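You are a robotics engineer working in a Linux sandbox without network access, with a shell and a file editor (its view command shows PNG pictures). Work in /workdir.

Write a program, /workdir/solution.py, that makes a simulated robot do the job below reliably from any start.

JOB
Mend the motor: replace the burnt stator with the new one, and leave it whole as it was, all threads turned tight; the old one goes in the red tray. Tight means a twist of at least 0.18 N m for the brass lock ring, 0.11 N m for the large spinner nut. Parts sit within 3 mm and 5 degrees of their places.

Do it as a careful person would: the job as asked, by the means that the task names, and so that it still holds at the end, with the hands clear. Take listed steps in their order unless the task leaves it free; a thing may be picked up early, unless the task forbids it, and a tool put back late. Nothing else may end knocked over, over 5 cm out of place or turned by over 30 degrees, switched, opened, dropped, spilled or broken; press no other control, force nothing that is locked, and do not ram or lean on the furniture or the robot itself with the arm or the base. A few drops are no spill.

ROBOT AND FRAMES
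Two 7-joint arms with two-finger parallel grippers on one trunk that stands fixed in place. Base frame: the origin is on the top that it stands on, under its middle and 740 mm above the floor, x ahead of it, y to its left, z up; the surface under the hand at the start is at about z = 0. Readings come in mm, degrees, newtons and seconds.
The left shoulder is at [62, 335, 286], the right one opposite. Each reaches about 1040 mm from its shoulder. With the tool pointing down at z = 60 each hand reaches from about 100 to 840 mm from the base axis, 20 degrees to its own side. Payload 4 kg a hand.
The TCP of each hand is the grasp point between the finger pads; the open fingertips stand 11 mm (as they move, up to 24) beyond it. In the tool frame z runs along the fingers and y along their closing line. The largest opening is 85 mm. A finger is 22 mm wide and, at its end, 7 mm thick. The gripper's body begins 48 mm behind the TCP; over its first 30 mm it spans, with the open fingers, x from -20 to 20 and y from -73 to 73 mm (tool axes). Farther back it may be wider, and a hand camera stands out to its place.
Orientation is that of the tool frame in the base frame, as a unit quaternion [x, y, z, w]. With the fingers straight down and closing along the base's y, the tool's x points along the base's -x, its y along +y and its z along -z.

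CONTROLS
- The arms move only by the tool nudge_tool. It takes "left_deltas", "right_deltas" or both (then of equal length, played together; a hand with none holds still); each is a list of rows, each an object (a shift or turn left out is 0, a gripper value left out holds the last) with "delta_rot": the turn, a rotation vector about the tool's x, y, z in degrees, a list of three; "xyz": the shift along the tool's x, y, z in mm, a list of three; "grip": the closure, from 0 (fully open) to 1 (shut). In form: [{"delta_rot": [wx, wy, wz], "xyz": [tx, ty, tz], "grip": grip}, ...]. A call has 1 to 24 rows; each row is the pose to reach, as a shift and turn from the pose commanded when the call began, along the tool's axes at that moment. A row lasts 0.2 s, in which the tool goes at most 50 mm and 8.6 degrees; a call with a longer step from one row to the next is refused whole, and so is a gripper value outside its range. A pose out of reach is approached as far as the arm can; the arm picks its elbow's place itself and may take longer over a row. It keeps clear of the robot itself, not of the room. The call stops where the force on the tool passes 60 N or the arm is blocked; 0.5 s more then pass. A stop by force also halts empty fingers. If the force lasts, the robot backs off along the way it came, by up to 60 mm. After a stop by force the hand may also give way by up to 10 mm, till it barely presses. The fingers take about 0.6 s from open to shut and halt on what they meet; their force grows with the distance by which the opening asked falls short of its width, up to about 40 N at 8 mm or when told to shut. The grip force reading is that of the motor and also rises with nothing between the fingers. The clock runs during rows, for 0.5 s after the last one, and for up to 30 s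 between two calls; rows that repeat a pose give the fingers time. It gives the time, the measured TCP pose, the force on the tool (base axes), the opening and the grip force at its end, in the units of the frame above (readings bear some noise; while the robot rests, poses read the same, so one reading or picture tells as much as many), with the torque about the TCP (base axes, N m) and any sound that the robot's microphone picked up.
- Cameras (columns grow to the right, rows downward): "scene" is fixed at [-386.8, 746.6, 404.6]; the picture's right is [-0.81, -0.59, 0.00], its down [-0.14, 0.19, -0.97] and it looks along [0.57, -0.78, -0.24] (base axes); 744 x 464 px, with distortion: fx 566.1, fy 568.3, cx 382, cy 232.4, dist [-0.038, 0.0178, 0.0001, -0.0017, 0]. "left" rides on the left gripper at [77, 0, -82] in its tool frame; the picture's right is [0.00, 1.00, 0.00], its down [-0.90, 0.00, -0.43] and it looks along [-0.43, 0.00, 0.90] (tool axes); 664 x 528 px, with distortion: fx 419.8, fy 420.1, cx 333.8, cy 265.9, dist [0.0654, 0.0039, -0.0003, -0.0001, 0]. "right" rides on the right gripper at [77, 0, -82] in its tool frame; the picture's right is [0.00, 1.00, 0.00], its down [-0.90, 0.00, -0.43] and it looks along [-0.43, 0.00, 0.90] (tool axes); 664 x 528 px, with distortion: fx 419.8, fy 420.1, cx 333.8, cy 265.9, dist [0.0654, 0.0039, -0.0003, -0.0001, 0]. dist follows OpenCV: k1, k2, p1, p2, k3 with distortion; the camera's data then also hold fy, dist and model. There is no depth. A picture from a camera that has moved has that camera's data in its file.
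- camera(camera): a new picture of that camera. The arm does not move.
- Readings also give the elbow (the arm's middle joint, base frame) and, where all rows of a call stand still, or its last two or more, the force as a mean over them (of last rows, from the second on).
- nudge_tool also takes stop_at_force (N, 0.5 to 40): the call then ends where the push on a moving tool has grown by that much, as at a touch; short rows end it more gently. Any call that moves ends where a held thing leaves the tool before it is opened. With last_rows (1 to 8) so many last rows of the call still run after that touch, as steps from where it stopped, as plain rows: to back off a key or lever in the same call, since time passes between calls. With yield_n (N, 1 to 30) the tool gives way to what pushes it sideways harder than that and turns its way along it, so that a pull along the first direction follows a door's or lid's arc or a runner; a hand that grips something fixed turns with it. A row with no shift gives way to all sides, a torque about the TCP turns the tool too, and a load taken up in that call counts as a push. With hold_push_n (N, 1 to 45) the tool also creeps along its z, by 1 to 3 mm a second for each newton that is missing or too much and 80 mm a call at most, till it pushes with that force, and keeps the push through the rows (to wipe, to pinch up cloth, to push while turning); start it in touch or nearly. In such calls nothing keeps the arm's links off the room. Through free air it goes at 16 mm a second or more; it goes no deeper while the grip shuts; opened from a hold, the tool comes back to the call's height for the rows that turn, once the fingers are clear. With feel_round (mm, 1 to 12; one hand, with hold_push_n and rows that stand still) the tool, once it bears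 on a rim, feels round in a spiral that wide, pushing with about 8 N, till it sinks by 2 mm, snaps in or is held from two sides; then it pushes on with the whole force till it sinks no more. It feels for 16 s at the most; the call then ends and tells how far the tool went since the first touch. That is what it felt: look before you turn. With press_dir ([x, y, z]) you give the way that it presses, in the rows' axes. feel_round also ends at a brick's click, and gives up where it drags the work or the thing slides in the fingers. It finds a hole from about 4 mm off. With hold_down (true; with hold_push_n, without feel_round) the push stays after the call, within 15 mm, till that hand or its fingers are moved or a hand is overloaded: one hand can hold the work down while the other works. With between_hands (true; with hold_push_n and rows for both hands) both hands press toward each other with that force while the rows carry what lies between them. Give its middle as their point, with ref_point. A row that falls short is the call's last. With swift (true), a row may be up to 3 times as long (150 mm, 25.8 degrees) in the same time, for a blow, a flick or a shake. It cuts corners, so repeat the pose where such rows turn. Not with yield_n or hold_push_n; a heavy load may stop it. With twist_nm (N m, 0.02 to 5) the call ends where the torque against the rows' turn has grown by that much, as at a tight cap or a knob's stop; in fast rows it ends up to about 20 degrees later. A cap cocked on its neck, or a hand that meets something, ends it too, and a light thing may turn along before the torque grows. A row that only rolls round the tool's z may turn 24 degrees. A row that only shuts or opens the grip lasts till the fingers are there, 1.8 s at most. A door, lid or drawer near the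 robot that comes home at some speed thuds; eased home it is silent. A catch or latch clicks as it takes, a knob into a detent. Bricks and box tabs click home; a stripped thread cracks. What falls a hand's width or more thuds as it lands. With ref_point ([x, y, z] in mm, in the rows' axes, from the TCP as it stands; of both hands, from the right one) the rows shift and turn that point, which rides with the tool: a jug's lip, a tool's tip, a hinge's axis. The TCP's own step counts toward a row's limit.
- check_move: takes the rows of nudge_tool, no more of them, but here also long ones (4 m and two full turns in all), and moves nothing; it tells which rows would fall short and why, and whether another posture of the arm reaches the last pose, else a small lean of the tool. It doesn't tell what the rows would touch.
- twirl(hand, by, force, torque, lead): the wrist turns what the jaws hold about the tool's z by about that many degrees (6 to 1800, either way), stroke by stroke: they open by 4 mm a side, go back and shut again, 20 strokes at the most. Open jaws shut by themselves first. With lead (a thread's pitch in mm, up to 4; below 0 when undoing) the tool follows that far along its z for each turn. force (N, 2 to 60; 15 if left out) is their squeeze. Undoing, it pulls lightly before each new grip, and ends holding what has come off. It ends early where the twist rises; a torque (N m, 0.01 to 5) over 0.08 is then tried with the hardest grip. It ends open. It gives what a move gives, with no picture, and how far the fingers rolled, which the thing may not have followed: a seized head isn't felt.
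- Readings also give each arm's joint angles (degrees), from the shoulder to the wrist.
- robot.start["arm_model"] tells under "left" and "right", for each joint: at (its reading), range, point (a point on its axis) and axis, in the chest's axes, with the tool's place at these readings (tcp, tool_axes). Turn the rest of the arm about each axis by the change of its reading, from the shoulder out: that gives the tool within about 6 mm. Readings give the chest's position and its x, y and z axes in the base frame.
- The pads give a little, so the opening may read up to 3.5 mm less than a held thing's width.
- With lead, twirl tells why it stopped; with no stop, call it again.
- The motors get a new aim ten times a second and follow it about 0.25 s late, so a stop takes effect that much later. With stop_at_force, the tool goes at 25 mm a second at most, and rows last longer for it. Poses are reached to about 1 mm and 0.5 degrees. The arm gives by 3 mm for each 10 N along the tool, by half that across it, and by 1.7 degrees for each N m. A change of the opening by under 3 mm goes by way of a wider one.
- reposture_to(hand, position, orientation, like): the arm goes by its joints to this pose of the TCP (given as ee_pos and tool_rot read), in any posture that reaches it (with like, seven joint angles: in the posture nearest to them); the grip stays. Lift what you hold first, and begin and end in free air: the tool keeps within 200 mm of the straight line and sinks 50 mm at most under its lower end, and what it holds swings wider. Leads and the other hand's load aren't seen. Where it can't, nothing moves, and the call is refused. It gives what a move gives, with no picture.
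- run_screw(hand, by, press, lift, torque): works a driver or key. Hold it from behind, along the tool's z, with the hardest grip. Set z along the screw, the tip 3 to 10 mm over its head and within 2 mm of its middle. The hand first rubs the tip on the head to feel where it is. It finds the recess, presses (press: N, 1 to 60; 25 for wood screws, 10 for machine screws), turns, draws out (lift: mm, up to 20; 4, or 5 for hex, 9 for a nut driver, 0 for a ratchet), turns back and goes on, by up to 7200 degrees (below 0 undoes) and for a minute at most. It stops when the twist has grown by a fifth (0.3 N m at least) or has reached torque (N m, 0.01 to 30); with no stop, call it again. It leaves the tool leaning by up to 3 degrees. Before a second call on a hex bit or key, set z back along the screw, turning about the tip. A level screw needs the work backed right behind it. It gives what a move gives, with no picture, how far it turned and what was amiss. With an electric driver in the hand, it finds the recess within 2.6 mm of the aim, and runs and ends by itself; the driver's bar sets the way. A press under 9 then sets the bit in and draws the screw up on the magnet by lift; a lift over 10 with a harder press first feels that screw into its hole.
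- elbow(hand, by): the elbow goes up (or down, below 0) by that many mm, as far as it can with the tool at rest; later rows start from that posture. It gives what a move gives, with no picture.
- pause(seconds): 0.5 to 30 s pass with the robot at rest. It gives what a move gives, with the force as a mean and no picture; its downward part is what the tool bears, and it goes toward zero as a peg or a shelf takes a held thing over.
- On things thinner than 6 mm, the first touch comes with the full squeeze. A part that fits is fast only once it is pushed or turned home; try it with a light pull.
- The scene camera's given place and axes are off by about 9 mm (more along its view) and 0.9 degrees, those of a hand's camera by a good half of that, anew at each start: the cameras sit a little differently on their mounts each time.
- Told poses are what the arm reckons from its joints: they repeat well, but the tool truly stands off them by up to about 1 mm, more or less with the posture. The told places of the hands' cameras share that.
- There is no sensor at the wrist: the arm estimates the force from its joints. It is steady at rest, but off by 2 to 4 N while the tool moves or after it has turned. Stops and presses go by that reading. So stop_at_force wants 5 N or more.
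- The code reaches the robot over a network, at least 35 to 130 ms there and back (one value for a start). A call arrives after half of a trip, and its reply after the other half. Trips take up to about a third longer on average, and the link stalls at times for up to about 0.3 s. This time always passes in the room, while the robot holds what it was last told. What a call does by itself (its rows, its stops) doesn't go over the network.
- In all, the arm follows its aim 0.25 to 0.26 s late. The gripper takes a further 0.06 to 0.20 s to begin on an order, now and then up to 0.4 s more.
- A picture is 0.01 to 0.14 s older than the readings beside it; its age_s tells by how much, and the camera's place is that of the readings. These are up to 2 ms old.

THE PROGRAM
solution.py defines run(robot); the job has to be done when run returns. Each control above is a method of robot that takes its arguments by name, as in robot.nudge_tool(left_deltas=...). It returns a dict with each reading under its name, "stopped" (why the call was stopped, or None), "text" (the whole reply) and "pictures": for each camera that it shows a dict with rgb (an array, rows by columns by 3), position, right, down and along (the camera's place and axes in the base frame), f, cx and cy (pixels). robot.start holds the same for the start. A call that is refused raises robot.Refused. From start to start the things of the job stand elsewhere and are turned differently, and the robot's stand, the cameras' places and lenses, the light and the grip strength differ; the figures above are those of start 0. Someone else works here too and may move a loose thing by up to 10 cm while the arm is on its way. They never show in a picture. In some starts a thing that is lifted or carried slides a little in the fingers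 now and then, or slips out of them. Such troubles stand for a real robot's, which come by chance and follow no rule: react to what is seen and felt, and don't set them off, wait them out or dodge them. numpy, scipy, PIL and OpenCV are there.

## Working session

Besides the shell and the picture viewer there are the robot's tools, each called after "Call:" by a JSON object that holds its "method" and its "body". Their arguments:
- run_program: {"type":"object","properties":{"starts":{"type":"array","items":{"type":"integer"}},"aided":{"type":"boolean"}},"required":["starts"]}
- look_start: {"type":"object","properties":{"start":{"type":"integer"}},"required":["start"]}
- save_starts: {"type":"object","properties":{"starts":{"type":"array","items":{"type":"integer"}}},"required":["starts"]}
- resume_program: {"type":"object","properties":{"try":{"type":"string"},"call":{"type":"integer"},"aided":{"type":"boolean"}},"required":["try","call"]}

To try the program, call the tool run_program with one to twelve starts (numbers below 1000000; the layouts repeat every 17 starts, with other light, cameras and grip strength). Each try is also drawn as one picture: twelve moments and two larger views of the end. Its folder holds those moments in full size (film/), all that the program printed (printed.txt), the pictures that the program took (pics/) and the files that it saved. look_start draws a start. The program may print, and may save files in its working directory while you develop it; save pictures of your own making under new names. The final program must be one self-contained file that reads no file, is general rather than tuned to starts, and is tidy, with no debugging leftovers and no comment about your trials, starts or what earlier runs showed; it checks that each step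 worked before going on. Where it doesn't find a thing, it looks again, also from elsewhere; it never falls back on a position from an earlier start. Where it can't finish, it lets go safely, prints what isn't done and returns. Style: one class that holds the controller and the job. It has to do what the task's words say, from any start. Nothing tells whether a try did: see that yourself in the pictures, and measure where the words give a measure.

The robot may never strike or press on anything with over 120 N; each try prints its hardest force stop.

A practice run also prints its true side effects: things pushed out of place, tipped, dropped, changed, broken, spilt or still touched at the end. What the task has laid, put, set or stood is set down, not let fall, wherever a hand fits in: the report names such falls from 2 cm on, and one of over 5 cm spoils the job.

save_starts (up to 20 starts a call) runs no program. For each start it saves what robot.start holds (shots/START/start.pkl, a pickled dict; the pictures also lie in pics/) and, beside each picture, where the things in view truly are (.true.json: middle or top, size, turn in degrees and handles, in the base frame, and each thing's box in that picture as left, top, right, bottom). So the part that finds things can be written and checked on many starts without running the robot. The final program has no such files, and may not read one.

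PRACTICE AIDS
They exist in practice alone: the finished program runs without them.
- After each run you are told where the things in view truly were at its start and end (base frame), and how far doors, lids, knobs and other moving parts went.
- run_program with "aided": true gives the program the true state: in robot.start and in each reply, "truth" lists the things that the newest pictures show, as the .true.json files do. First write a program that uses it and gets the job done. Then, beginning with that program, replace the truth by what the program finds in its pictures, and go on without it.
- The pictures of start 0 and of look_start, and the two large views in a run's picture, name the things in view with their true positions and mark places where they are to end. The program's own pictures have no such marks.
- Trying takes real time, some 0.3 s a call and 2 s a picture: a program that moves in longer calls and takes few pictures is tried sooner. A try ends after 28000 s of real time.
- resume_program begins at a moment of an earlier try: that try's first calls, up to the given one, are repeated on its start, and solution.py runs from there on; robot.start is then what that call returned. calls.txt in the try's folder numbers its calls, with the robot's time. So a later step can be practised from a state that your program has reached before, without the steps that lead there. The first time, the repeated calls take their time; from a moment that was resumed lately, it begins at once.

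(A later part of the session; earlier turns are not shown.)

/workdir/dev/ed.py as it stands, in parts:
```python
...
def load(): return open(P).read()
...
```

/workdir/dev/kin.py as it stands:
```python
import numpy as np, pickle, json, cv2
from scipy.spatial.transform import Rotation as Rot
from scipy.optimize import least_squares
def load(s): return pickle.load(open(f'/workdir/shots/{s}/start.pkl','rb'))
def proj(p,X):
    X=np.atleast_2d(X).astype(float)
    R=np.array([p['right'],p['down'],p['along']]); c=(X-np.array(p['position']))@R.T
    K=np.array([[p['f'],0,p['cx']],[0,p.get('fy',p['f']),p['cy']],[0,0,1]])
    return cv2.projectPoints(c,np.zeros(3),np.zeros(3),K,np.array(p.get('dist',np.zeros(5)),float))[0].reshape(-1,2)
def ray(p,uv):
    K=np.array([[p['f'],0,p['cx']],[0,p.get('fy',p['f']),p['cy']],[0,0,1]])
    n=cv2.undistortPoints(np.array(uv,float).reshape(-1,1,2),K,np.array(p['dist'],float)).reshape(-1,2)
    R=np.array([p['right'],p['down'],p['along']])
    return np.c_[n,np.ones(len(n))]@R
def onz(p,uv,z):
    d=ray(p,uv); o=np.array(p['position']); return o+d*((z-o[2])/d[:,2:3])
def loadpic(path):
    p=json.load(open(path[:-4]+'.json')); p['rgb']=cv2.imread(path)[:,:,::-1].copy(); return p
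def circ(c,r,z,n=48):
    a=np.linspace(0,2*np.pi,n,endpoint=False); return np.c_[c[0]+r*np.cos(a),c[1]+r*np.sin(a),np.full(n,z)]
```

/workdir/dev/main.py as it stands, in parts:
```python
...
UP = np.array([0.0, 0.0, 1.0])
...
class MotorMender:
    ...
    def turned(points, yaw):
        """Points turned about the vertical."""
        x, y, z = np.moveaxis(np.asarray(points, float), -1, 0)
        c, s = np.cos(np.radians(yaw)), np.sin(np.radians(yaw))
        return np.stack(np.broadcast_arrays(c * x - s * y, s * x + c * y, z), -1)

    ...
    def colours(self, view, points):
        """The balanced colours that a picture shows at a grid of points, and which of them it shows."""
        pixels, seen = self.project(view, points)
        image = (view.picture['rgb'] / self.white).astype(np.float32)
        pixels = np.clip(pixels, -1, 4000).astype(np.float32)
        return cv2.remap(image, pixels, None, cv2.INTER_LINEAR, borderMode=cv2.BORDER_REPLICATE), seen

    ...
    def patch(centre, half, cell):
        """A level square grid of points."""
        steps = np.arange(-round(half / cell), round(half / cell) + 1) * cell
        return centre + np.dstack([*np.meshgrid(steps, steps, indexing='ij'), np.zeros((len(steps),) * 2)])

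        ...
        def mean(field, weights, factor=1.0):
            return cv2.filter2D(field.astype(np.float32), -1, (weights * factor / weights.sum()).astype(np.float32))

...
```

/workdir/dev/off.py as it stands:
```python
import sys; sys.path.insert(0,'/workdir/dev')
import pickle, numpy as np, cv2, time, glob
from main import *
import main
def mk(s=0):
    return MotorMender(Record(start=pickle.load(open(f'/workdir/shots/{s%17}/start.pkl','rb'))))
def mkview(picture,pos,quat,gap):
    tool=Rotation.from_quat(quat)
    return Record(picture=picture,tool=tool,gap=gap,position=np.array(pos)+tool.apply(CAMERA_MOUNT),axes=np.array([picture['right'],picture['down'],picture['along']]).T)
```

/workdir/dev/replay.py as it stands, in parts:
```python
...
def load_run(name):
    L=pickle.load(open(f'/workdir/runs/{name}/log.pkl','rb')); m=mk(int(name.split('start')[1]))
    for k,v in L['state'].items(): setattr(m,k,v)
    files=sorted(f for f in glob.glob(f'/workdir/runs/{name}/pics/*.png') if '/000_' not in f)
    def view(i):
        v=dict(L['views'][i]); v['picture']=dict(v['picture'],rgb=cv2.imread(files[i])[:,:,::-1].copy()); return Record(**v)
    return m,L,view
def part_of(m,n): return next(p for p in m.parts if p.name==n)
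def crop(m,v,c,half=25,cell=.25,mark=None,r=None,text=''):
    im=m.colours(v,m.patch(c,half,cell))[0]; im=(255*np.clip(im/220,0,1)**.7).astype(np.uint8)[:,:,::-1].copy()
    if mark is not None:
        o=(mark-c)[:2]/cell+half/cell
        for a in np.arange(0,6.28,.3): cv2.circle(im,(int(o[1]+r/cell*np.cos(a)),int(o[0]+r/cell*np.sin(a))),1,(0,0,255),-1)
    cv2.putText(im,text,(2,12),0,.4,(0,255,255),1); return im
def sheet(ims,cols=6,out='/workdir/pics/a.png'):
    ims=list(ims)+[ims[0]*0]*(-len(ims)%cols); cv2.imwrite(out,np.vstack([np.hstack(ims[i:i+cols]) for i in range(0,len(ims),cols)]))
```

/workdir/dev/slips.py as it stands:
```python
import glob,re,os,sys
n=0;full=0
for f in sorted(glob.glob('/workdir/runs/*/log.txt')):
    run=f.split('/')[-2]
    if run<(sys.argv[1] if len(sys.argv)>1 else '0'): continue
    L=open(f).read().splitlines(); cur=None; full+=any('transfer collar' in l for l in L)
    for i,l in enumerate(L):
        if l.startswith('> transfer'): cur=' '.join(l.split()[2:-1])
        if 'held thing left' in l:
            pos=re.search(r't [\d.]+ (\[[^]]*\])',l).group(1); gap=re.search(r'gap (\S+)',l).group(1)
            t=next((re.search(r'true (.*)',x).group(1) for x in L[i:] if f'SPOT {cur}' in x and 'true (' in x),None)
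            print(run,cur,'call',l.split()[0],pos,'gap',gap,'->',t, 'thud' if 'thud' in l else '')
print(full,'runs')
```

View /workdir/runs/034_start73/film.png

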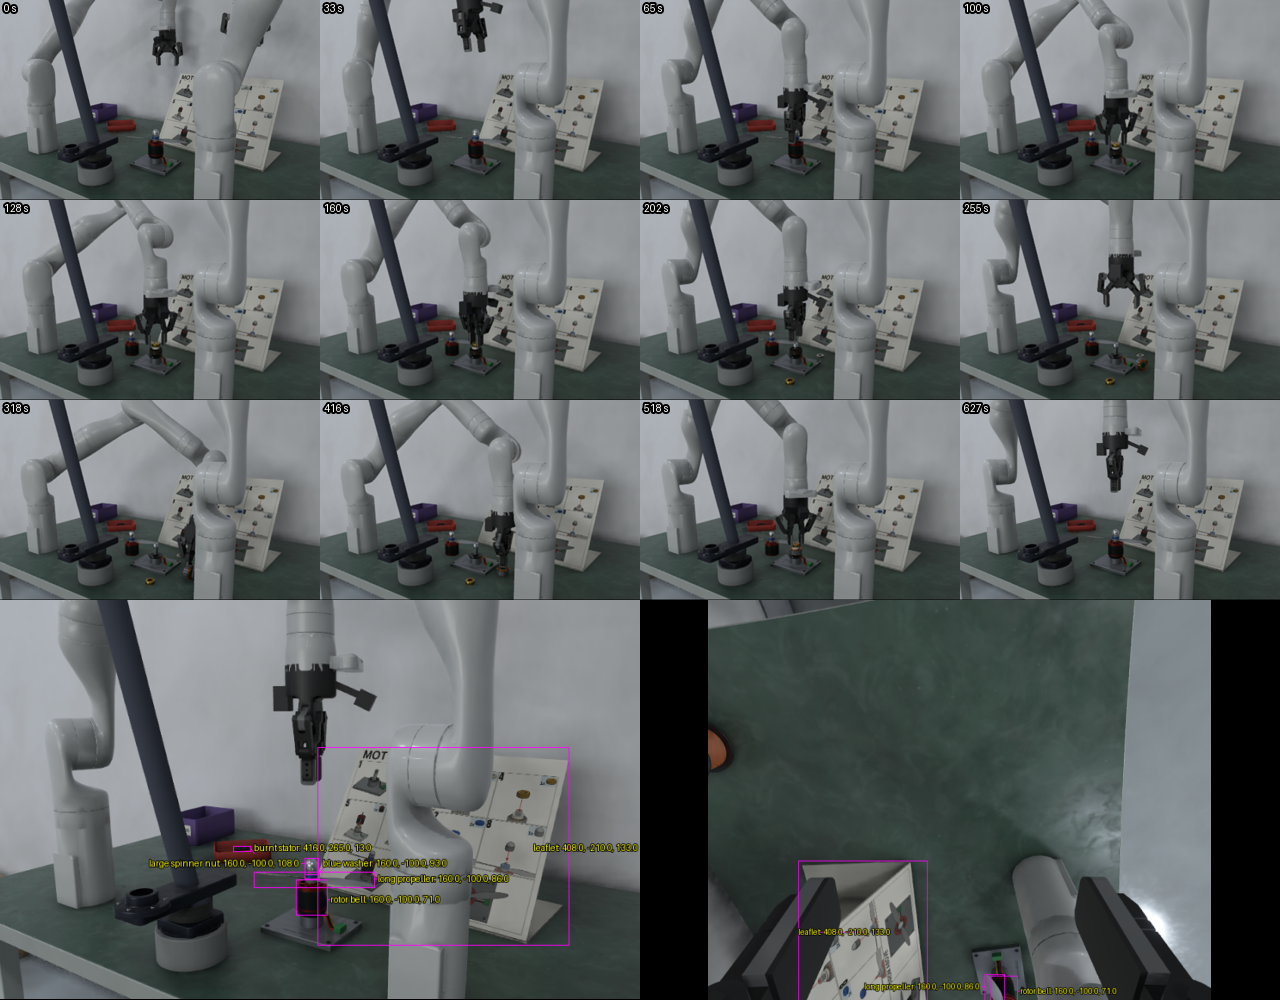

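```bash
cd /workdir; ls pics | head -50; ls runs | head -30; ls start0/pics
```

```text
a.png
b.png
sc0.png
sc1.png
sc2.png
z.png
z2.png
002_start0
003_start0
004_start0
005_start0
006_start0
007_start0
008_start0
009_start0
010_start0
011_start1
011_start10
011_start11
011_start12
011_start13
011_start14
011_start15
011_start16
011_start2
011_start6
011_start7
011_start9
012_start0
013_start0
014_start0
015_start0
016_start1
016_start13
016_start14
016_start16
016_start6
000_left.json
000_left.png
000_right.json
000_right.png
000_scene.json
000_scene.png
```

```bash
cd /workdir; ls runs/002_start0/pics runs/003_start0/pics; ls runs/034_start75/pics | head -12
```

```text
runs/002_start0/pics:
000_left.json
000_left.png
000_right.json
000_right.png
000_scene.json
000_scene.png
005_right.json
005_right.png
008_right.json
008_right.png
010_right.json
010_right.png
012_right.json
012_right.png
014_right.json
014_right.png
018_right.json
018_right.png
022_right.json
022_right.png
024_right.json
024_right.png

runs/003_start0/pics:
000_left.json
000_left.png
000_right.json
000_right.png
000_scene.json
000_scene.png
005_left.json
005_left.png
007_left.json
007_left.png
009_left.json
009_left.png
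011_left.json
011_left.png
014_left.json
014_left.png
018_left.json
018_left.png
020_left.json
020_left.png
022_left.json
022_left.png
023_scene.json
023_scene.png
028_left.json
028_left.png
030_left.json
030_left.png
032_left.json
032_left.png
000_left.json
000_left.png
000_right.json
000_right.png
000_scene.json
000_scene.png
011_left.json
011_left.png
015_left.json
015_left.png
018_left.json
018_left.png
```

View /workdir/start0/pics/000_scene.png

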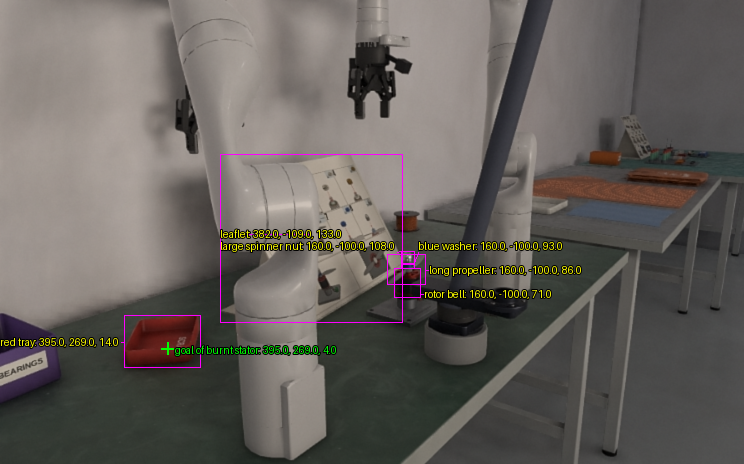

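```bash
cd /workdir; python - <<'E'
from PIL import Image
import glob
fs=sorted(glob.glob('runs/002_start0/pics/0[0-9][1-9]_right.png')+glob.glob('runs/002_start0/pics/010_right.png'))
ims=[Image.open(f).resize((332,264)) for f in fs]
W=Image.new('RGB',(332*4,264*2))
for i,m in enumerate(ims[:8]): W.paste(m,(332*(i%4),264*(i//4)))
W.save('pics/leaf_sheet.png'); print(fs)
E
```

```text
['runs/002_start0/pics/005_right.png', 'runs/002_start0/pics/008_right.png', 'runs/002_start0/pics/010_right.png', 'runs/002_start0/pics/012_right.png', 'runs/002_start0/pics/014_right.png', 'runs/002_start0/pics/018_right.png', 'runs/002_start0/pics/022_right.png', 'runs/002_start0/pics/024_right.png']
```

View /workdir/pics/leaf_sheet.png

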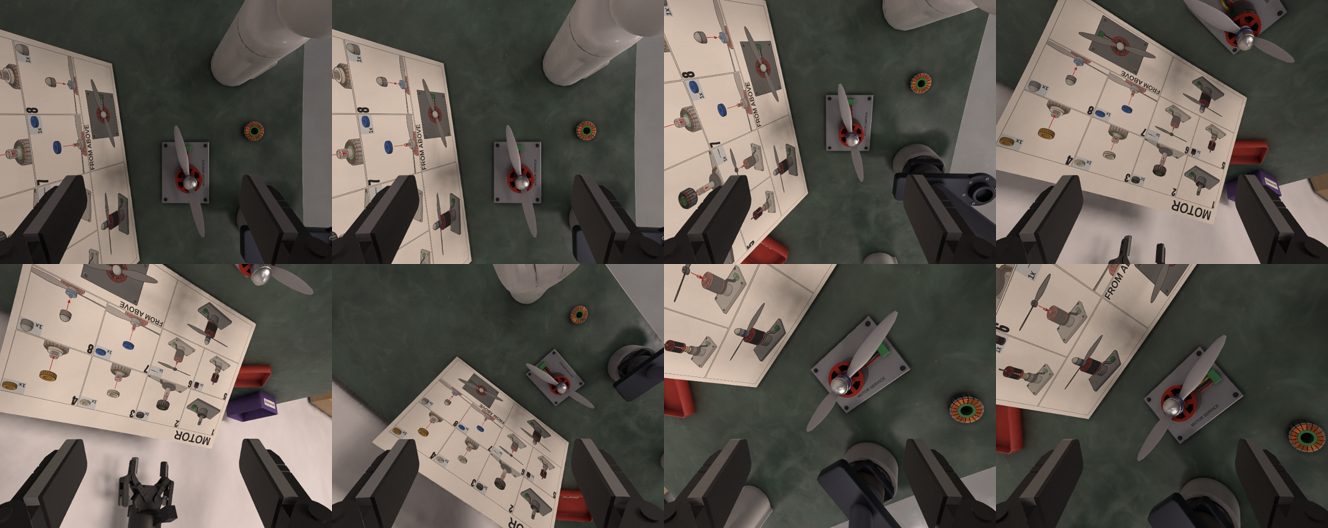

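```bash
cd /workdir/dev; export OMP_NUM_THREADS=1; python slips.py 016 | cut -c1-200; cat e7.py
```

```text
022_start22 burnt stator call 105 [353.8, 176.5, 67.3] gap 0.0 -> ([316.0, 123.0, 9.0], 0.0, 'tilt', 0, 'yaw', -111.0) 
022_start29 burnt stator call 103 [159.5, 0.3, 103.5] gap 0.0 -> ([160.0, 0.0, 48.0], 39.0, 'tilt', 0, 'yaw', -89.0) 
022_start29 burnt stator call 116 [273.8, 184.5, 68.1] gap 0.0 -> ([254.0, 150.0, 9.0], 0.0, 'tilt', 0, 'yaw', -99.0) 
024_start22 new stator call 122 [214.9, -269.2, 47.1] gap 0.0 -> ([213.0, -267.0, 9.0], 0.0, 'tilt', 0, 'yaw', 27.0) 
024_start31 collar call 92 [60.0, -151.7, 46.8] gap 0.0 -> ([89.0, -160.0, 3.0], 0.0, 'tilt', 0, 'yaw', -119.0) 
024_start31 collar call 151 [159.5, -199.0, 107.1] gap 0.0 -> ([85.0, -178.0, 3.0], 0.0, 'tilt', 0, 'yaw', -106.0) 
024_start40 new stator call 145 [109.4, -142.8, 48.8] gap 0.0 -> ([101.0, -175.0, 9.0], 0.0, 'tilt', 0, 'yaw', -138.0) 
027_start52 burnt stator call 106 [266.6, 130.2, 68.7] gap 0.0 -> ([250.0, 93.0, 9.0], 0.0, 'tilt', 0, 'yaw', -139.0) 
027_start56 lock ring call 79 [95.0, -134.2, 62.9] gap 0.0 -> ([121.0, -124.0, 22.0], 5.0, 'tilt', 90, 'yaw', -22.0) 
028_start56 new stator call 122 [160.1, -99.4, 105.1] gap 0.0 -> ([238.0, -124.0, 9.0], 0.0, 'tilt', 180, 'yaw', 160.0) 
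030_start3 collar call 245 [251.2, -91.1, 41.4] gap 0.0 -> ([270.0, -65.0, 12.0], -5.0, 'tilt', 90, 'yaw', -60.0) 
031_start9 burnt stator call 143 [172.8, -225.2, 60.8] gap 0.0 -> None 
032_start4 collar call 314 [220.1, -123.3, 62.8] gap 0.0 -> ([229.0, -119.0, 3.0], 0.0, 'tilt', 0, 'yaw', 38.0) 
032_start9 lock ring call 298 [107.6, -144.3, 54.2] gap 0.0 -> ([108.0, -140.0, 5.0], 0.0, 'tilt', 0, 'yaw', -165.0) 
033_start10 burnt stator call 124 [282.2, 84.2, 75.6] gap 0.0 -> ([278.0, 73.0, 9.0], 0.0, 'tilt', 0, 'yaw', -5.0) 
033_start10 lock ring call 289 [69.5, -152.0, 48.5] gap 0.0 -> ([126.0, -180.0, 5.0], 0.0, 'tilt', 180, 'yaw', 159.0) 
034_start62 collar call 164 [101.6, -151.0, 47.2] gap 0.0 -> ([102.0, -150.0, 3.0], 0.0, 'tilt', 0, 'yaw', -103.0) 
034_start63 burnt stator call 107 [344.1, 341.4, 70.4] gap 0.0 -> ([314.0, 293.0, 9.0], 0.0, 'tilt', 0, 'yaw', -107.0) 
034_start72 lock ring call 153 [165.8, -117.9, 54.3] gap 0.0 -> ([167.0, -118.0, 5.0], 0.0, 'tilt', 0, 'yaw', -54.0) 
034_start73 new stator call 126 [165.0, -117.8, 102.3] gap 0.0 -> ([168.0, -187.0, 20.0], -8.0, 'tilt', 90, 'yaw', -26.0) 
034_start73 new stator call 223 [150.9, -202.9, 46.5] gap 0.0 -> ([150.0, -202.0, 9.0], 0.0, 'tilt', 0, 'yaw', 43.0) 
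101 runs

_transfer = MotorMender.transfer
def joints(s,poses):
    arm = poses[:, :3] - s.frame(poses).apply(UP) * WRIST_BEHIND_TCP - s.shoulders[s.hand]
    d=np.linalg.norm(arm,axis=1)
    pitch=np.arccos(arm[:,2]/d)+np.arccos(np.clip((d*d+314.4**2-420.8**2)/(2*d*314.4),-1,1))
    F=Rotation.from_euler('ZY',np.c_[np.arctan2(arm[:,1],arm[:,0]),pitch])
    e=(F.inv()*s.frame(poses)).as_euler('ZYZ',degrees=True)
    return np.c_[-e[:,0],e[:,1],s.wrapped(180-e[:,2])]
def rolled(s, part, pose, by):
    new = pose + [0, 0, 0, 0, by]
    lift = part.height / 2 * abs(np.cos(np.radians(by))) + part.radius * abs(np.sin(np.radians(by)))
    new[..., :3] = part.foot + UP * lift + (s.frame(new) * s.frame(pose).inv()).apply(pose[..., :3] - part.foot - UP * part.height / 2)
    return new
def flip_plan(s, part):
    room = ndimage.distance_transform_edt(s.bare & (s.relief([part.name])[0] == 0))[::12, ::12] * MAP_CELL
    feet = s.cells[::12, ::12]; feet = feet[(room > 45) & (s.span(feet - s.motor.centre) < 450) & (feet[..., 0] > 40)]
    P = []
    for f in feet:
        p = Record(**{**vars(part), 'foot': f}); a = s.grasp_poses(p, s.headings(f, 15), [60], [-9])
        P.append(np.stack([rolled(s, p, a, -b) for b in (0, 30, 60, 90)] + [s.grasp_poses(p, s.headings(f, 15), [-30], [9]), a + 60 * RAISE], 1))
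    P = np.array(P); flat = P.reshape(-1, 5); q = joints(s, flat)
    room = np.minimum(s.slack(flat, s.hand_points(s.opening(part)), [part.name]), np.min([100 - abs(q[:, 0]), q[:, 1] - 10, 112 - q[:, 1], 160 - abs(q[:, 2])], 0)).reshape(P.shape[:3]).min(2)
    i, j = np.unravel_index(np.argmax(np.minimum(room, 20) - 0.01 * s.span(feet - s.motor.centre)[:, None]), room.shape)
    return feet[i], P[i, j, 0, 3], room[i, j], (room > 5).any(1).sum(), len(feet)
def flip(s, part, quarters):
    foot, heading, room, *_ = flip_plan(s, part)
    s.robot.say('FLIP', part.name, foot, heading, room)
    if room < 5: return
    def put():
        pose = s.carry_poses([foot], [heading])[0]
        return s.travel(pose + RAISE * CARRY_HEIGHT) and s.set_down(pose)
    _transfer(s, part, put)
    a = s.grasp_poses(part, [heading], [60], [-9])[0]; d = s.grasp_poses(part, [heading], [-30], [9])[0]
    for start, end in ((a, rolled(s, part, a, -90)), (rolled(s, part, d, 90), d))[:quarters]:
        s.move(start + 50 * RAISE); s.move(start + 25 * RAISE); s.feel(start[2], 12); s.set_gap(0)
        s.move([start + 20 * RAISE, end + 20 * RAISE]); s.feel(end[2] - 0.5, 7); s.set_gap(s.opening(part)); s.move(s.at + 50 * RAISE)
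        s.move(np.r_[part.foot + UP * 110, heading, 0]); s.spot(s.look(), part, part.foot, 14)
    s.robot.say('FLIPPED', part.name)
def transfer(s, part, put):
    if put == s.put_on_post and part is not s.rotor: flip(s, part, 2)
    return _transfer(s, part, put)
MotorMender.transfer = transfer
```

```bash
cd /workdir/dev; export OMP_NUM_THREADS=1; cat replay.py; python - <<'E'
import pickle,glob,sys,collections
sys.path.insert(0,'/workdir/dev')
import numpy as np
C=collections.defaultdict(list)
for f in sorted(glob.glob('../runs/0[23]*/log.pkl')):
    try: L=pickle.load(open(f,'rb'))
    except Exception as e: continue
    for idx,name,foot,reach,r,t,held in L['spots']:
        if t and t['tilt']>170 and reach<15:
            C[name].append((f.split('/')[2],idx,held,round(float(foot[2]))))
for k,v in C.items(): print(k,len(v),v)
E
```

```text
from off import *
from kin import loadpic
np.set_printoptions(precision=1,suppress=True,linewidth=220)
def load_run(name):
    L=pickle.load(open(f'/workdir/runs/{name}/log.pkl','rb')); m=mk(int(name.split('start')[1]))
    for k,v in L['state'].items(): setattr(m,k,v)
    files=sorted(f for f in glob.glob(f'/workdir/runs/{name}/pics/*.png') if '/000_' not in f)
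    def view(i):
        v=dict(L['views'][i]); v['picture']=dict(v['picture'],rgb=cv2.imread(files[i])[:,:,::-1].copy()); return Record(**v)
    return m,L,view
def part_of(m,n): return next(p for p in m.parts if p.name==n)
def crop(m,v,c,half=25,cell=.25,mark=None,r=None,text=''):
    im=m.colours(v,m.patch(c,half,cell))[0]; im=(255*np.clip(im/220,0,1)**.7).astype(np.uint8)[:,:,::-1].copy()
    if mark is not None:
        o=(mark-c)[:2]/cell+half/cell
        for a in np.arange(0,6.28,.3): cv2.circle(im,(int(o[1]+r/cell*np.cos(a)),int(o[0]+r/cell*np.sin(a))),1,(0,0,255),-1)
    cv2.putText(im,text,(2,12),0,.4,(0,255,255),1); return im
def sheet(ims,cols=6,out='/workdir/pics/a.png'):
    ims=list(ims)+[ims[0]*0]*(-len(ims)%cols); cv2.imwrite(out,np.vstack([np.hstack(ims[i:i+cols]) for i in range(0,len(ims),cols)]))
new stator 31 [('028_start56', 18, False, 39), ('028_start56', 18, False, 0), ('028_start56', 19, False, 0), ('028_start56', 20, True, 0), ('028_start56', 21, True, 81), ('028_start56', 22, False, 39), ('030_start12', 37, False, 0), ('030_start12', 38, False, 0), ('030_start12', 39, True, 0), ('030_start12', 40, True, 81), ('030_start12', 41, False, 39), ('030_start3', 41, False, 0), ('030_start3', 42, False, 0), ('030_start3', 43, True, 0), ('030_start3', 44, True, 81), ('030_start3', 45, False, 39), ('032_start11', 48, False, 0), ('032_start11', 49, False, 0), ('032_start11', 50, True, 0), ('032_start11', 51, True, 81), ('032_start11', 52, False, 39), ('032_start7', 34, False, 0), ('032_start7', 35, False, 0), ('032_start7', 36, True, 0), ('032_start7', 37, True, 81), ('032_start7', 38, False, 39), ('032_start8', 48, False, 0), ('032_start8', 49, False, 0), ('032_start8', 50, True, 0), ('032_start8', 51, True, 81), ('032_start8', 52, False, 39)]
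burnt stator 22 [('030_start4', 21, False, 0), ('030_start4', 22, False, 0), ('030_start4', 23, True, 0), ('030_start4', 25, False, 4), ('032_start11', 29, False, 0), ('032_start11', 30, False, 0), ('032_start11', 31, True, 0), ('032_start11', 33, False, 4), ('032_start16', 33, False, 4), ('032_start4', 29, False, 0), ('032_start4', 30, False, 0), ('032_start4', 31, True, 0), ('032_start4', 33, False, 4), ('033_start11', 29, False, 0), ('033_start11', 30, False, 0), ('033_start11', 31, True, 0), ('033_start11', 33, False, 4), ('033_start16', 29, False, 0), ('033_start16', 30, False, 0), ('033_start16', 31, False, 0), ('033_start16', 32, True, 0), ('033_start16', 34, False, 4)]
lock ring 5 [('033_start10', 50, False, 0), ('033_start10', 51, False, 0), ('033_start10', 52, True, 0), ('033_start10', 53, True, 81), ('033_start10', 54, False, 66)]
```

```bash
cd /workdir/dev; export OMP_NUM_THREADS=1; cat > t17.py <<'E'
from replay import *
ims=[]
for run in ['028_start56','030_start12','032_start11','032_start8']:
    m,L,view=load_run(run)
    for want in (0,180):
        got=[s for s in L['spots'] if s[1]=='new stator' and s[5] and abs(s[5]['tilt']-want)<5 and s[6] and s[2][2]<5 and s[4] is not None]
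        if not got: ims.append(ims[0]*0); continue
        idx,name,foot,reach,r,t,held=got[0]
        ims.append(crop(m,view(idx),r+UP*18,half=24,cell=.15,text=f'{run} {want}'))
m,L,view=load_run('033_start10')
for want in (0,180):
  for h in (True,False):
    got=[s for s in L['spots'] if s[1]=='lock ring' and s[5] and abs(s[5]['tilt']-want)<5 and s[6]==h and s[2][2]<5 and s[4] is not None and s[3]<15]
    idx,name,foot,reach,r,t,held=got[-1]
    ims.append(crop(m,view(idx),r+UP*9,half=24,cell=.15,text=f'ring {want}'))
sheet(ims,4)
E
python t17.py
```

```text
(no output)
```

View /workdir/pics/a.png

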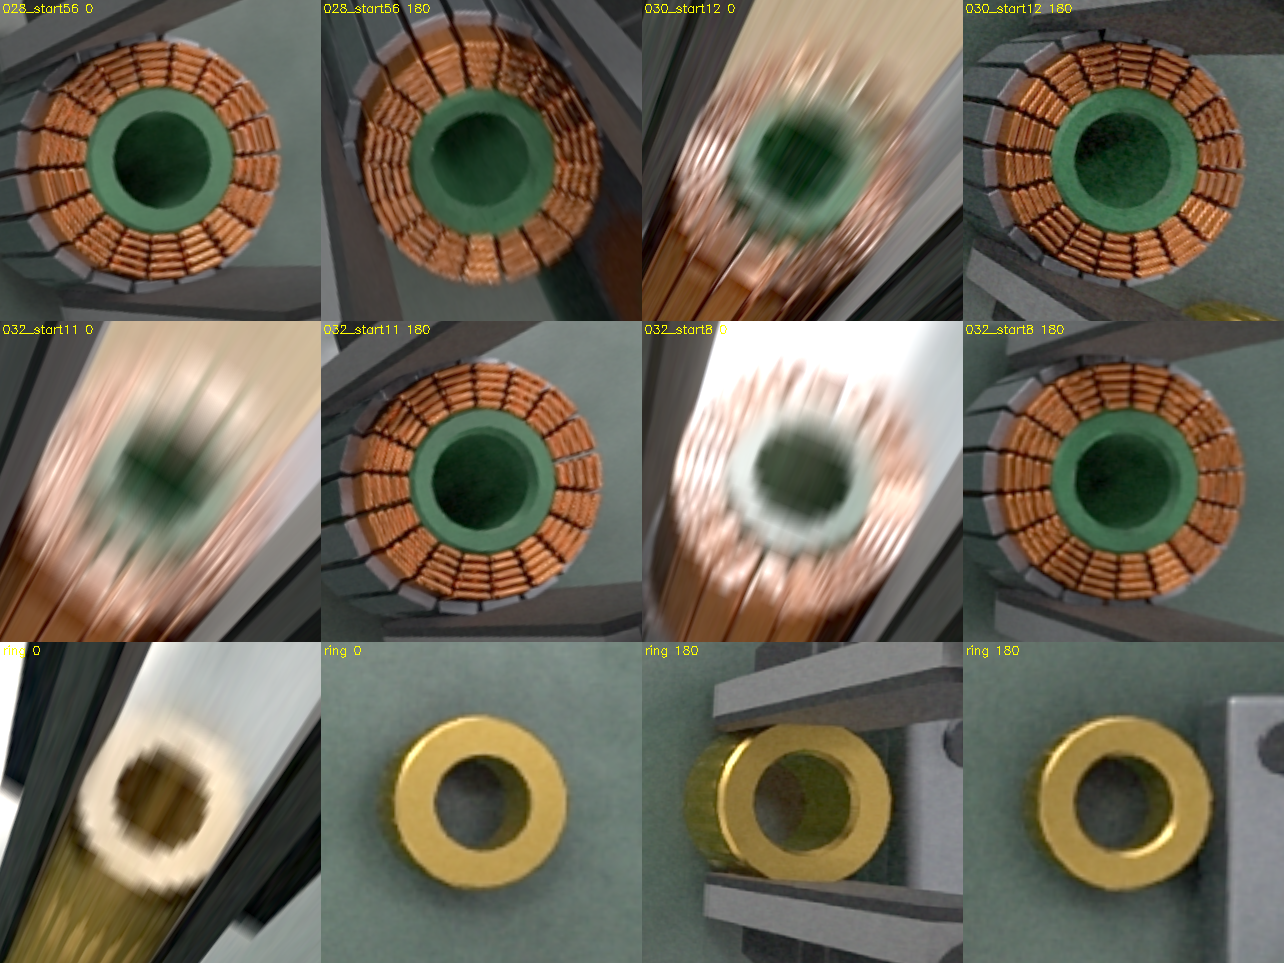

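```bash
cd /workdir/dev; export OMP_NUM_THREADS=1; cat > t18.py <<'E'
from replay import *
import os,sys
out=[]
for f in sorted(glob.glob('../runs/0[23]*/log.pkl')):
    run=f.split('/')[2]
    if run<'022': continue
    try: m,L,view=load_run(run)
    except Exception as e: continue
    for idx,name,foot,reach,r,t,held in L['spots']:
        if name in('new stator','lock ring','collar') and t and held and r is not None and (t['tilt']<5 or t['tilt']>175):
            try: v=view(idx)
            except Exception: continue
            ax=v.tool.as_matrix()
            tilt=np.degrees(np.arctan2(ax[2,0],-ax[2,2]))
            p=part_of(m,name)
            c=r+UP*p.face
            d=v.position-c; head=np.degrees(np.arctan2(d[1],d[0])); obl=np.degrees(np.arctan2(np.hypot(d[0],d[1]),d[2]))
            pts=c+m.turned(m.patch(np.zeros(3),16,0.1),head)
            im,seen=m.colours(v,pts)
            out.append(dict(run=run,idx=idx,name=name,flip=t['tilt']>90,im=np.clip(im,0,255).astype(np.uint8),obl=obl,tilt=tilt,z=foot[2],reach=reach))
pickle.dump(out,open('flipset.pkl','wb'))
import collections
print(collections.Counter((o['name'],o['flip']) for o in out))
print(np.percentile([o['obl'] for o in out],[0,5,50,95,100]))
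E
time python t18.py
```

```text
Counter({('lock ring', False): 238, ('collar', False): 237, ('new stator', False): 165, ('new stator', True): 12, ('lock ring', True): 2})
[ 6.  36.9 38.2 51.3 84.8]
real	0m22.479s
user	0m21.284s
sys	0m0.974s
```

```bash
cd /workdir/dev; export OMP_NUM_THREADS=1; cat > t19.py <<'E'
import pickle,numpy as np,cv2
from scipy import ndimage
import matplotlib; matplotlib.use('Agg')
E
python -c "import matplotlib" ; cat > t19.py <<'E'
import pickle,numpy as np,cv2
from scipy import ndimage
D=[o for o in pickle.load(open('flipset.pkl','rb')) if abs(o['tilt'])<26 and 10<o['obl']<62]
rng=np.random.default_rng(0)
ims=[]
for name,flip,n in (('new stator',False,12),('new stator',True,12),('lock ring',False,10),('lock ring',True,2),('collar',False,6)):
    S=[o for o in D if o['name']==name and o['flip']==flip]
    for k in rng.permutation(len(S))[:n]:
        o=S[k]; im=(255*np.clip(o['im']/220,0,1)**.7).astype(np.uint8)[:,:,::-1]; im=cv2.resize(im,(200,200),interpolation=cv2.INTER_AREA)
        cv2.putText(im,f"{int(flip)} {o['obl']:.0f} z{o['z']:.0f}",(2,12),0,.4,(0,255,255),1); ims.append(im)
ims+=[ims[0]*0]*(-len(ims)%6)
cv2.imwrite('/workdir/pics/a.png',np.vstack([np.hstack(ims[i:i+6]) for i in range(0,len(ims),6)]))
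E
python t19.py
```

```text
Traceback (most recent call last):
  File "<string>", line 1, in <module>
    import matplotlib
ModuleNotFoundError: No module named 'matplotlib'
```

View /workdir/pics/a.png

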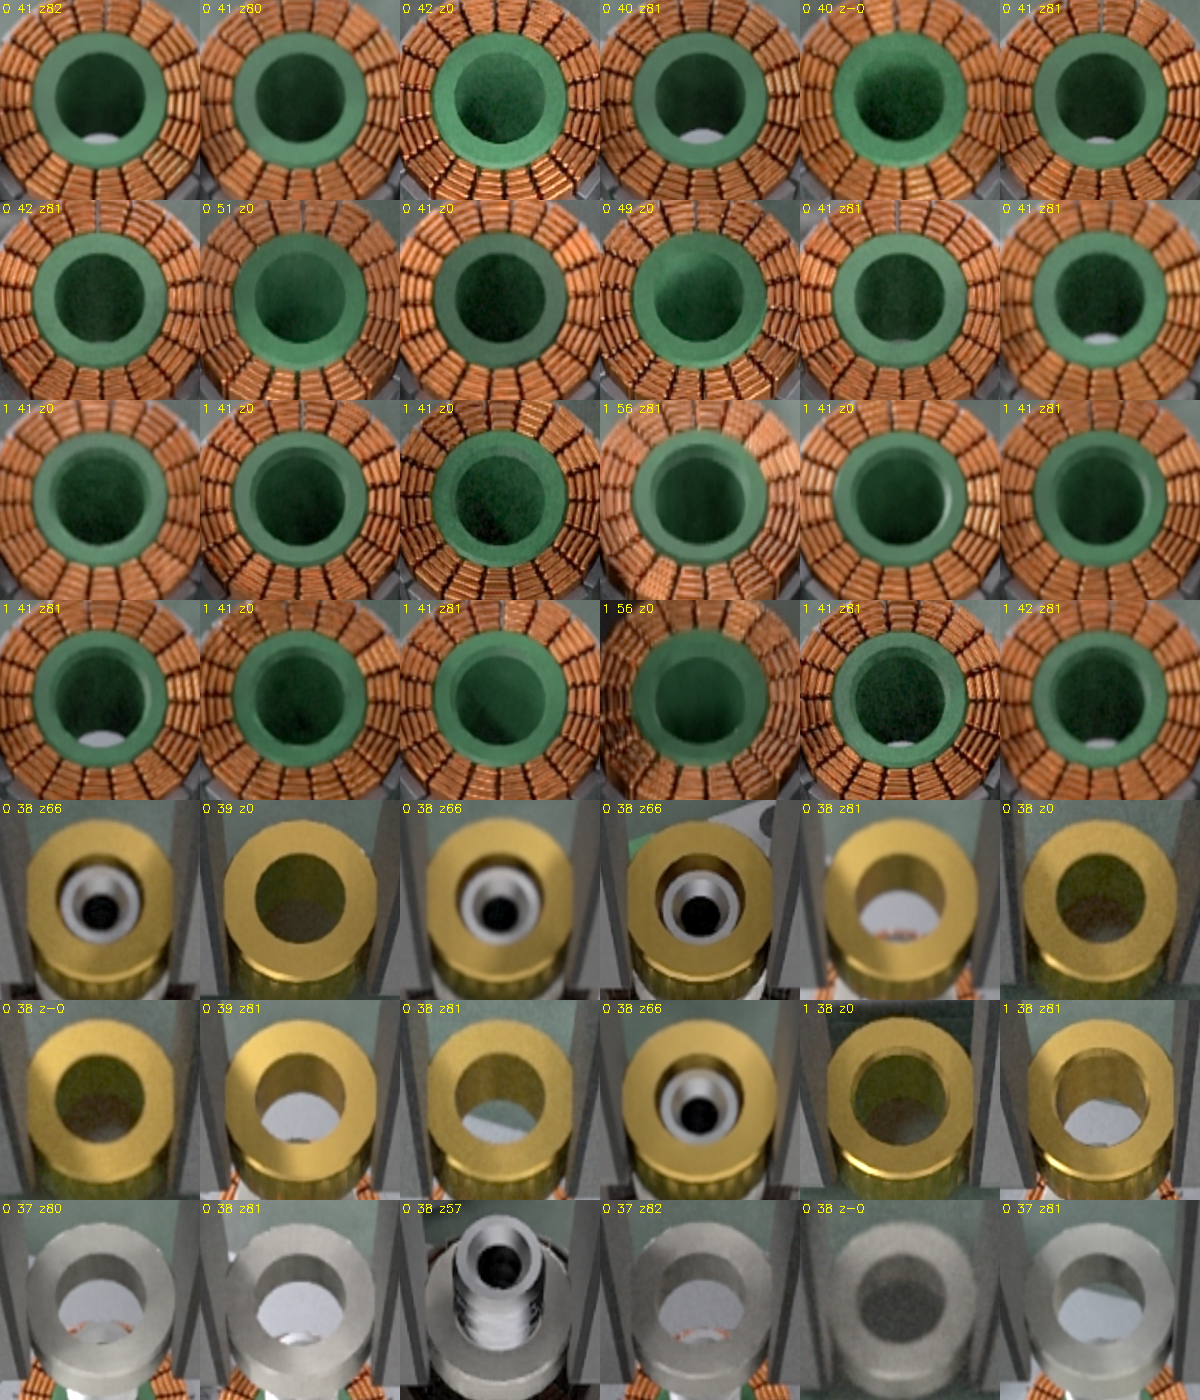

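```bash
cd /workdir/dev; export OMP_NUM_THREADS=1; cat > t20.py <<'E'
import pickle,numpy as np,cv2
from scipy import ndimage
D=[o for o in pickle.load(open('flipset.pkl','rb')) if abs(o['tilt'])<26 and 10<o['obl']<62 and (o['z']<12 or o['z']>75)]
R=np.arange(4,15,.1)
def polar(o,a0,w=45):
    A=np.radians(a0+np.arange(-w,w+1,3))[:,None]
    im=np.log(o['im'].astype(np.float32)+12)
    P=cv2.remap(im,(160+R*10*np.sin(A)).astype(np.float32),(160+R*10*np.cos(A)).astype(np.float32),cv2.INTER_LINEAR)
    g=ndimage.gaussian_filter(P,(2,1,0),order=(0,1,0))
    return np.sqrt(np.linalg.norm(g,axis=2)).mean(0)
cols=[]
for name in ('new stator','lock ring','collar'):
    rows=[]
    for flip in (False,True):
        for o in [o for o in D if o['name']==name and o['flip']==flip][:150]:
            rows.append(np.r_[polar(o,180)[::-1],0,polar(o,0)])
        rows.append(rows[0]*0)
    rows+=[rows[0]*0]*(166-len(rows))
    cols.append(np.array(rows))
im=np.hstack(cols); im=(255*np.clip(im/.45,0,1)).astype(np.uint8)
cv2.imwrite('/workdir/pics/a.png',cv2.resize(im,None,fx=2,fy=5,interpolation=cv2.INTER_NEAREST))
E
python t20.py
```

```text
(no output)
```

View /workdir/pics/a.png

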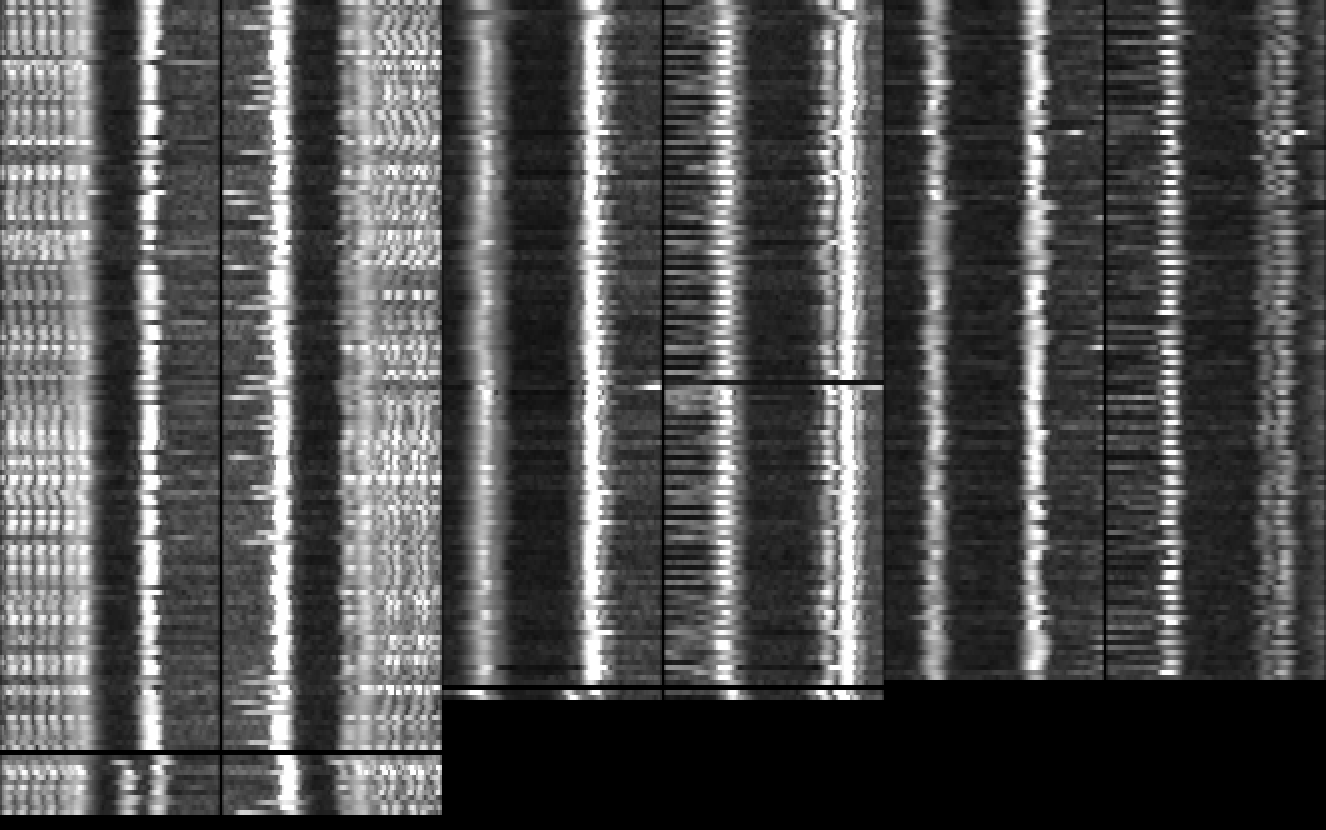

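```bash
cd /workdir/dev; export OMP_NUM_THREADS=1; cat > t21.py <<'E'
import pickle,numpy as np,cv2
from scipy import ndimage
np.set_printoptions(precision=2,suppress=True,linewidth=200)
D=[o for o in pickle.load(open('flipset.pkl','rb')) if abs(o['tilt'])<26 and 10<o['obl']<62 and (o['z']<12 or o['z']>75)]
B={'new stator':7,'lock ring':7.2,'collar':7.5}
def feat(o,offs,w=45):
    R=B[o['name']]+np.array(offs)
    A=np.radians(180+np.arange(-w,w+1,3))[:,None]
    im=np.log(o['im'].astype(np.float32)+12)
    P=cv2.remap(im,(160+R*10*np.sin(A)).astype(np.float32),(160+R*10*np.cos(A)).astype(np.float32),cv2.INTER_LINEAR)
    P=ndimage.gaussian_filter1d(P,2,axis=0)
    e,_,c=np.linalg.norm(np.diff(P,axis=1),axis=2).mean(0)
    return c/e
for offs in ([-.3,.5,1,1.8],[-.4,.6,1.1,1.9],[-.4,.7,1.0,2.0],[-.2,.6,1.1,2.0]):
    print(offs)
    for n in B:
        u=np.sort([feat(o,offs) for o in D if o['name']==n and not o['flip']]); f=np.sort([feat(o,offs) for o in D if o['name']==n and o['flip']])
        print('  ',n,len(u),np.median(u).round(2),u[-5:],'|',f[:6])
E
python t21.py
```

```text
[-0.3, 0.5, 1, 1.8]
   new stator 153 0.06 [0.34 0.38 0.45 0.49 0.57] | [0.05 0.15 0.22 0.51 0.68 0.83]
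   lock ring 137 0.04 [0.07 0.07 0.07 0.08 0.12] | [0.57 2.62]
   collar 136 0.03 [0.09 0.09 0.1  0.19 0.22] | []
[-0.4, 0.6, 1.1, 1.9]
   new stator 153 0.03 [0.2  0.21 0.22 0.27 0.28] | [0.05 0.19 0.25 0.52 0.73 0.83]
   lock ring 137 0.03 [0.05 0.05 0.05 0.06 0.08] | [0.55 1.67]
   collar 136 0.03 [0.07 0.08 0.1  0.13 0.2 ] | []
[-0.4, 0.7, 1.0, 2.0]
   new stator 153 0.04 [0.2  0.22 0.23 0.25 0.29] | [0.05 0.19 0.27 0.55 0.9  0.93]
   lock ring 137 0.03 [0.05 0.05 0.06 0.06 0.1 ] | [0.57 2.12]
   collar 136 0.03 [0.08 0.09 0.13 0.17 0.23] | []
[-0.2, 0.6, 1.1, 2.0]
   new stator 153 0.03 [0.21 0.26 0.29 0.35 0.35] | [0.07 0.19 0.3  0.64 1.13 1.17]
   lock ring 137 0.03 [0.05 0.05 0.06 0.07 0.09] | [0.55 2.37]
   collar 136 0.04 [0.1  0.11 0.15 0.2  0.29] | []
```

```bash
cd /workdir/dev; export OMP_NUM_THREADS=1; cat > t22.py <<'E'
import pickle,numpy as np,cv2
from scipy import ndimage
np.set_printoptions(precision=2,suppress=True,linewidth=200)
D=[o for o in pickle.load(open('flipset.pkl','rb')) if abs(o['tilt'])<26 and 10<o['obl']<62 and (o['z']<12 or o['z']>75)]
B={'new stator':7,'lock ring':7.2,'collar':7.5}
def g(o,a0,r,w=40,h=.3):
    R=B[o['name']]+np.array([r-h,r+h])
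    A=np.radians(a0+np.arange(-w,w+1,3))[:,None]
    im=np.log(o['im'].astype(np.float32)+12)
    P=cv2.remap(im,(160+R*10*np.sin(A)).astype(np.float32),(160+R*10*np.cos(A)).astype(np.float32),cv2.INTER_LINEAR)
    P=ndimage.gaussian_filter1d(P,2,axis=0)
    return np.linalg.norm(np.diff(P,axis=1),axis=2).mean()
F={'a':lambda o:(g(o,180,-.6)+g(o,180,1.4))/g(o,180,.3),
   'b':lambda o:(g(o,180,-.6)+2*g(o,180,1.4))/g(o,180,.3),
   'c':lambda o:np.sqrt(g(o,180,-.6)*g(o,180,1.4))/g(o,180,.3),
   'd':lambda o:g(o,0,.7)/g(o,0,-.2),
   'e':lambda o:(g(o,180,-.6)+g(o,180,1.4)+g(o,0,.7))/(g(o,180,.3)+g(o,0,-.2)),
   'f':lambda o:g(o,180,1.4,w=90)/g(o,180,.1,w=90),
   }
for k,feat in F.items():
    print(k)
    for n in B:
        u=np.sort([feat(o) for o in D if o['name']==n and not o['flip']]); f=np.sort([feat(o) for o in D if o['name']==n and o['flip']])
        u0=np.sort([feat(o) for o in D if o['name']==n and not o['flip'] and o['z']>75]); f0=np.sort([feat(o) for o in D if o['name']==n and o['flip'] and o['z']>75])
        print('  ',n,len(u),np.median(u).round(2),u[-4:],'|',f[:4],'   high:',u0[-3:],'|',f0[:3])
E
python t22.py
```

```text
a
   new stator 153 0.11 [1.44 1.51 1.68 2.75] | [0.22 0.34 0.82 1.09]    high: [0.26 0.38 1.51] | [0.34 1.45 1.62]
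   lock ring 137 0.19 [0.96 1.05 1.07 1.58] | [0.97 5.1 ]    high: [0.27 0.27 1.07] | [5.1]
   collar 136 0.74 [2.36 2.94 3.12 3.15] | []    high: [2.16 2.36 3.15] | []
b
   new stator 153 0.14 [1.68 1.8  2.06 3.05] | [0.36 0.6  1.18 1.48]    high: [0.37 0.56 1.8 ] | [0.6  2.79 2.93]
   lock ring 137 0.22 [1.   1.09 1.12 1.61] | [1.72 9.73]    high: [0.32 0.33 1.12] | [9.73]
   collar 136 0.79 [2.47 3.01 3.19 3.2 ] | []    high: [2.21 2.47 3.19] | []
c
   new stator 153 0.05 [0.58 0.6  0.71 0.86] | [0.11 0.14 0.3  0.33]    high: [0.12 0.19 0.6 ] | [0.14 0.4  0.65]
   lock ring 137 0.07 [0.19 0.2  0.22 0.24] | [0.41 1.48]    high: [0.1  0.12 0.22] | [1.48]
   collar 136 0.19 [0.47 0.48 0.49 0.5 ] | []    high: [0.41 0.47 0.5 ] | []
d
   new stator 153 0.04 [0.18 0.21 0.24 0.26] | [0.26 0.5  0.65 0.8 ]    high: [0.21 0.24 0.26] | [0.5  0.8  0.88]
   lock ring 137 0.15 [0.52 0.54 0.59 0.7 ] | [0.38 0.85]    high: [0.52 0.54 0.59] | [0.85]
   collar 136 0.06 [0.45 0.56 1.02 1.24] | []    high: [0.56 1.02 1.24] | []
e
   new stator 153 0.07 [0.21 0.23 0.24 0.31] | [0.43 0.76 0.77 0.96]    high: [0.21 0.24 0.31] | [0.77 1.14 1.23]
   lock ring 137 0.19 [0.5  0.5  0.64 0.78] | [0.77 2.1 ]    high: [0.32 0.34 0.64] | [2.1]
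   collar 136 0.35 [1.34 1.39 1.52 1.67] | []    high: [1.39 1.52 1.67] | []
f
   new stator 153 0.04 [0.16 0.17 0.18 0.2 ] | [0.07 0.16 0.19 0.38]    high: [0.15 0.17 0.2 ] | [0.19 0.45 0.5 ]
   lock ring 137 0.03 [0.07 0.09 0.09 0.1 ] | [0.41 1.03]    high: [0.07 0.09 0.1 ] | [1.03]
   collar 136 0.05 [0.12 0.14 0.16 0.18] | []    high: [0.1  0.1  0.14] | []
```

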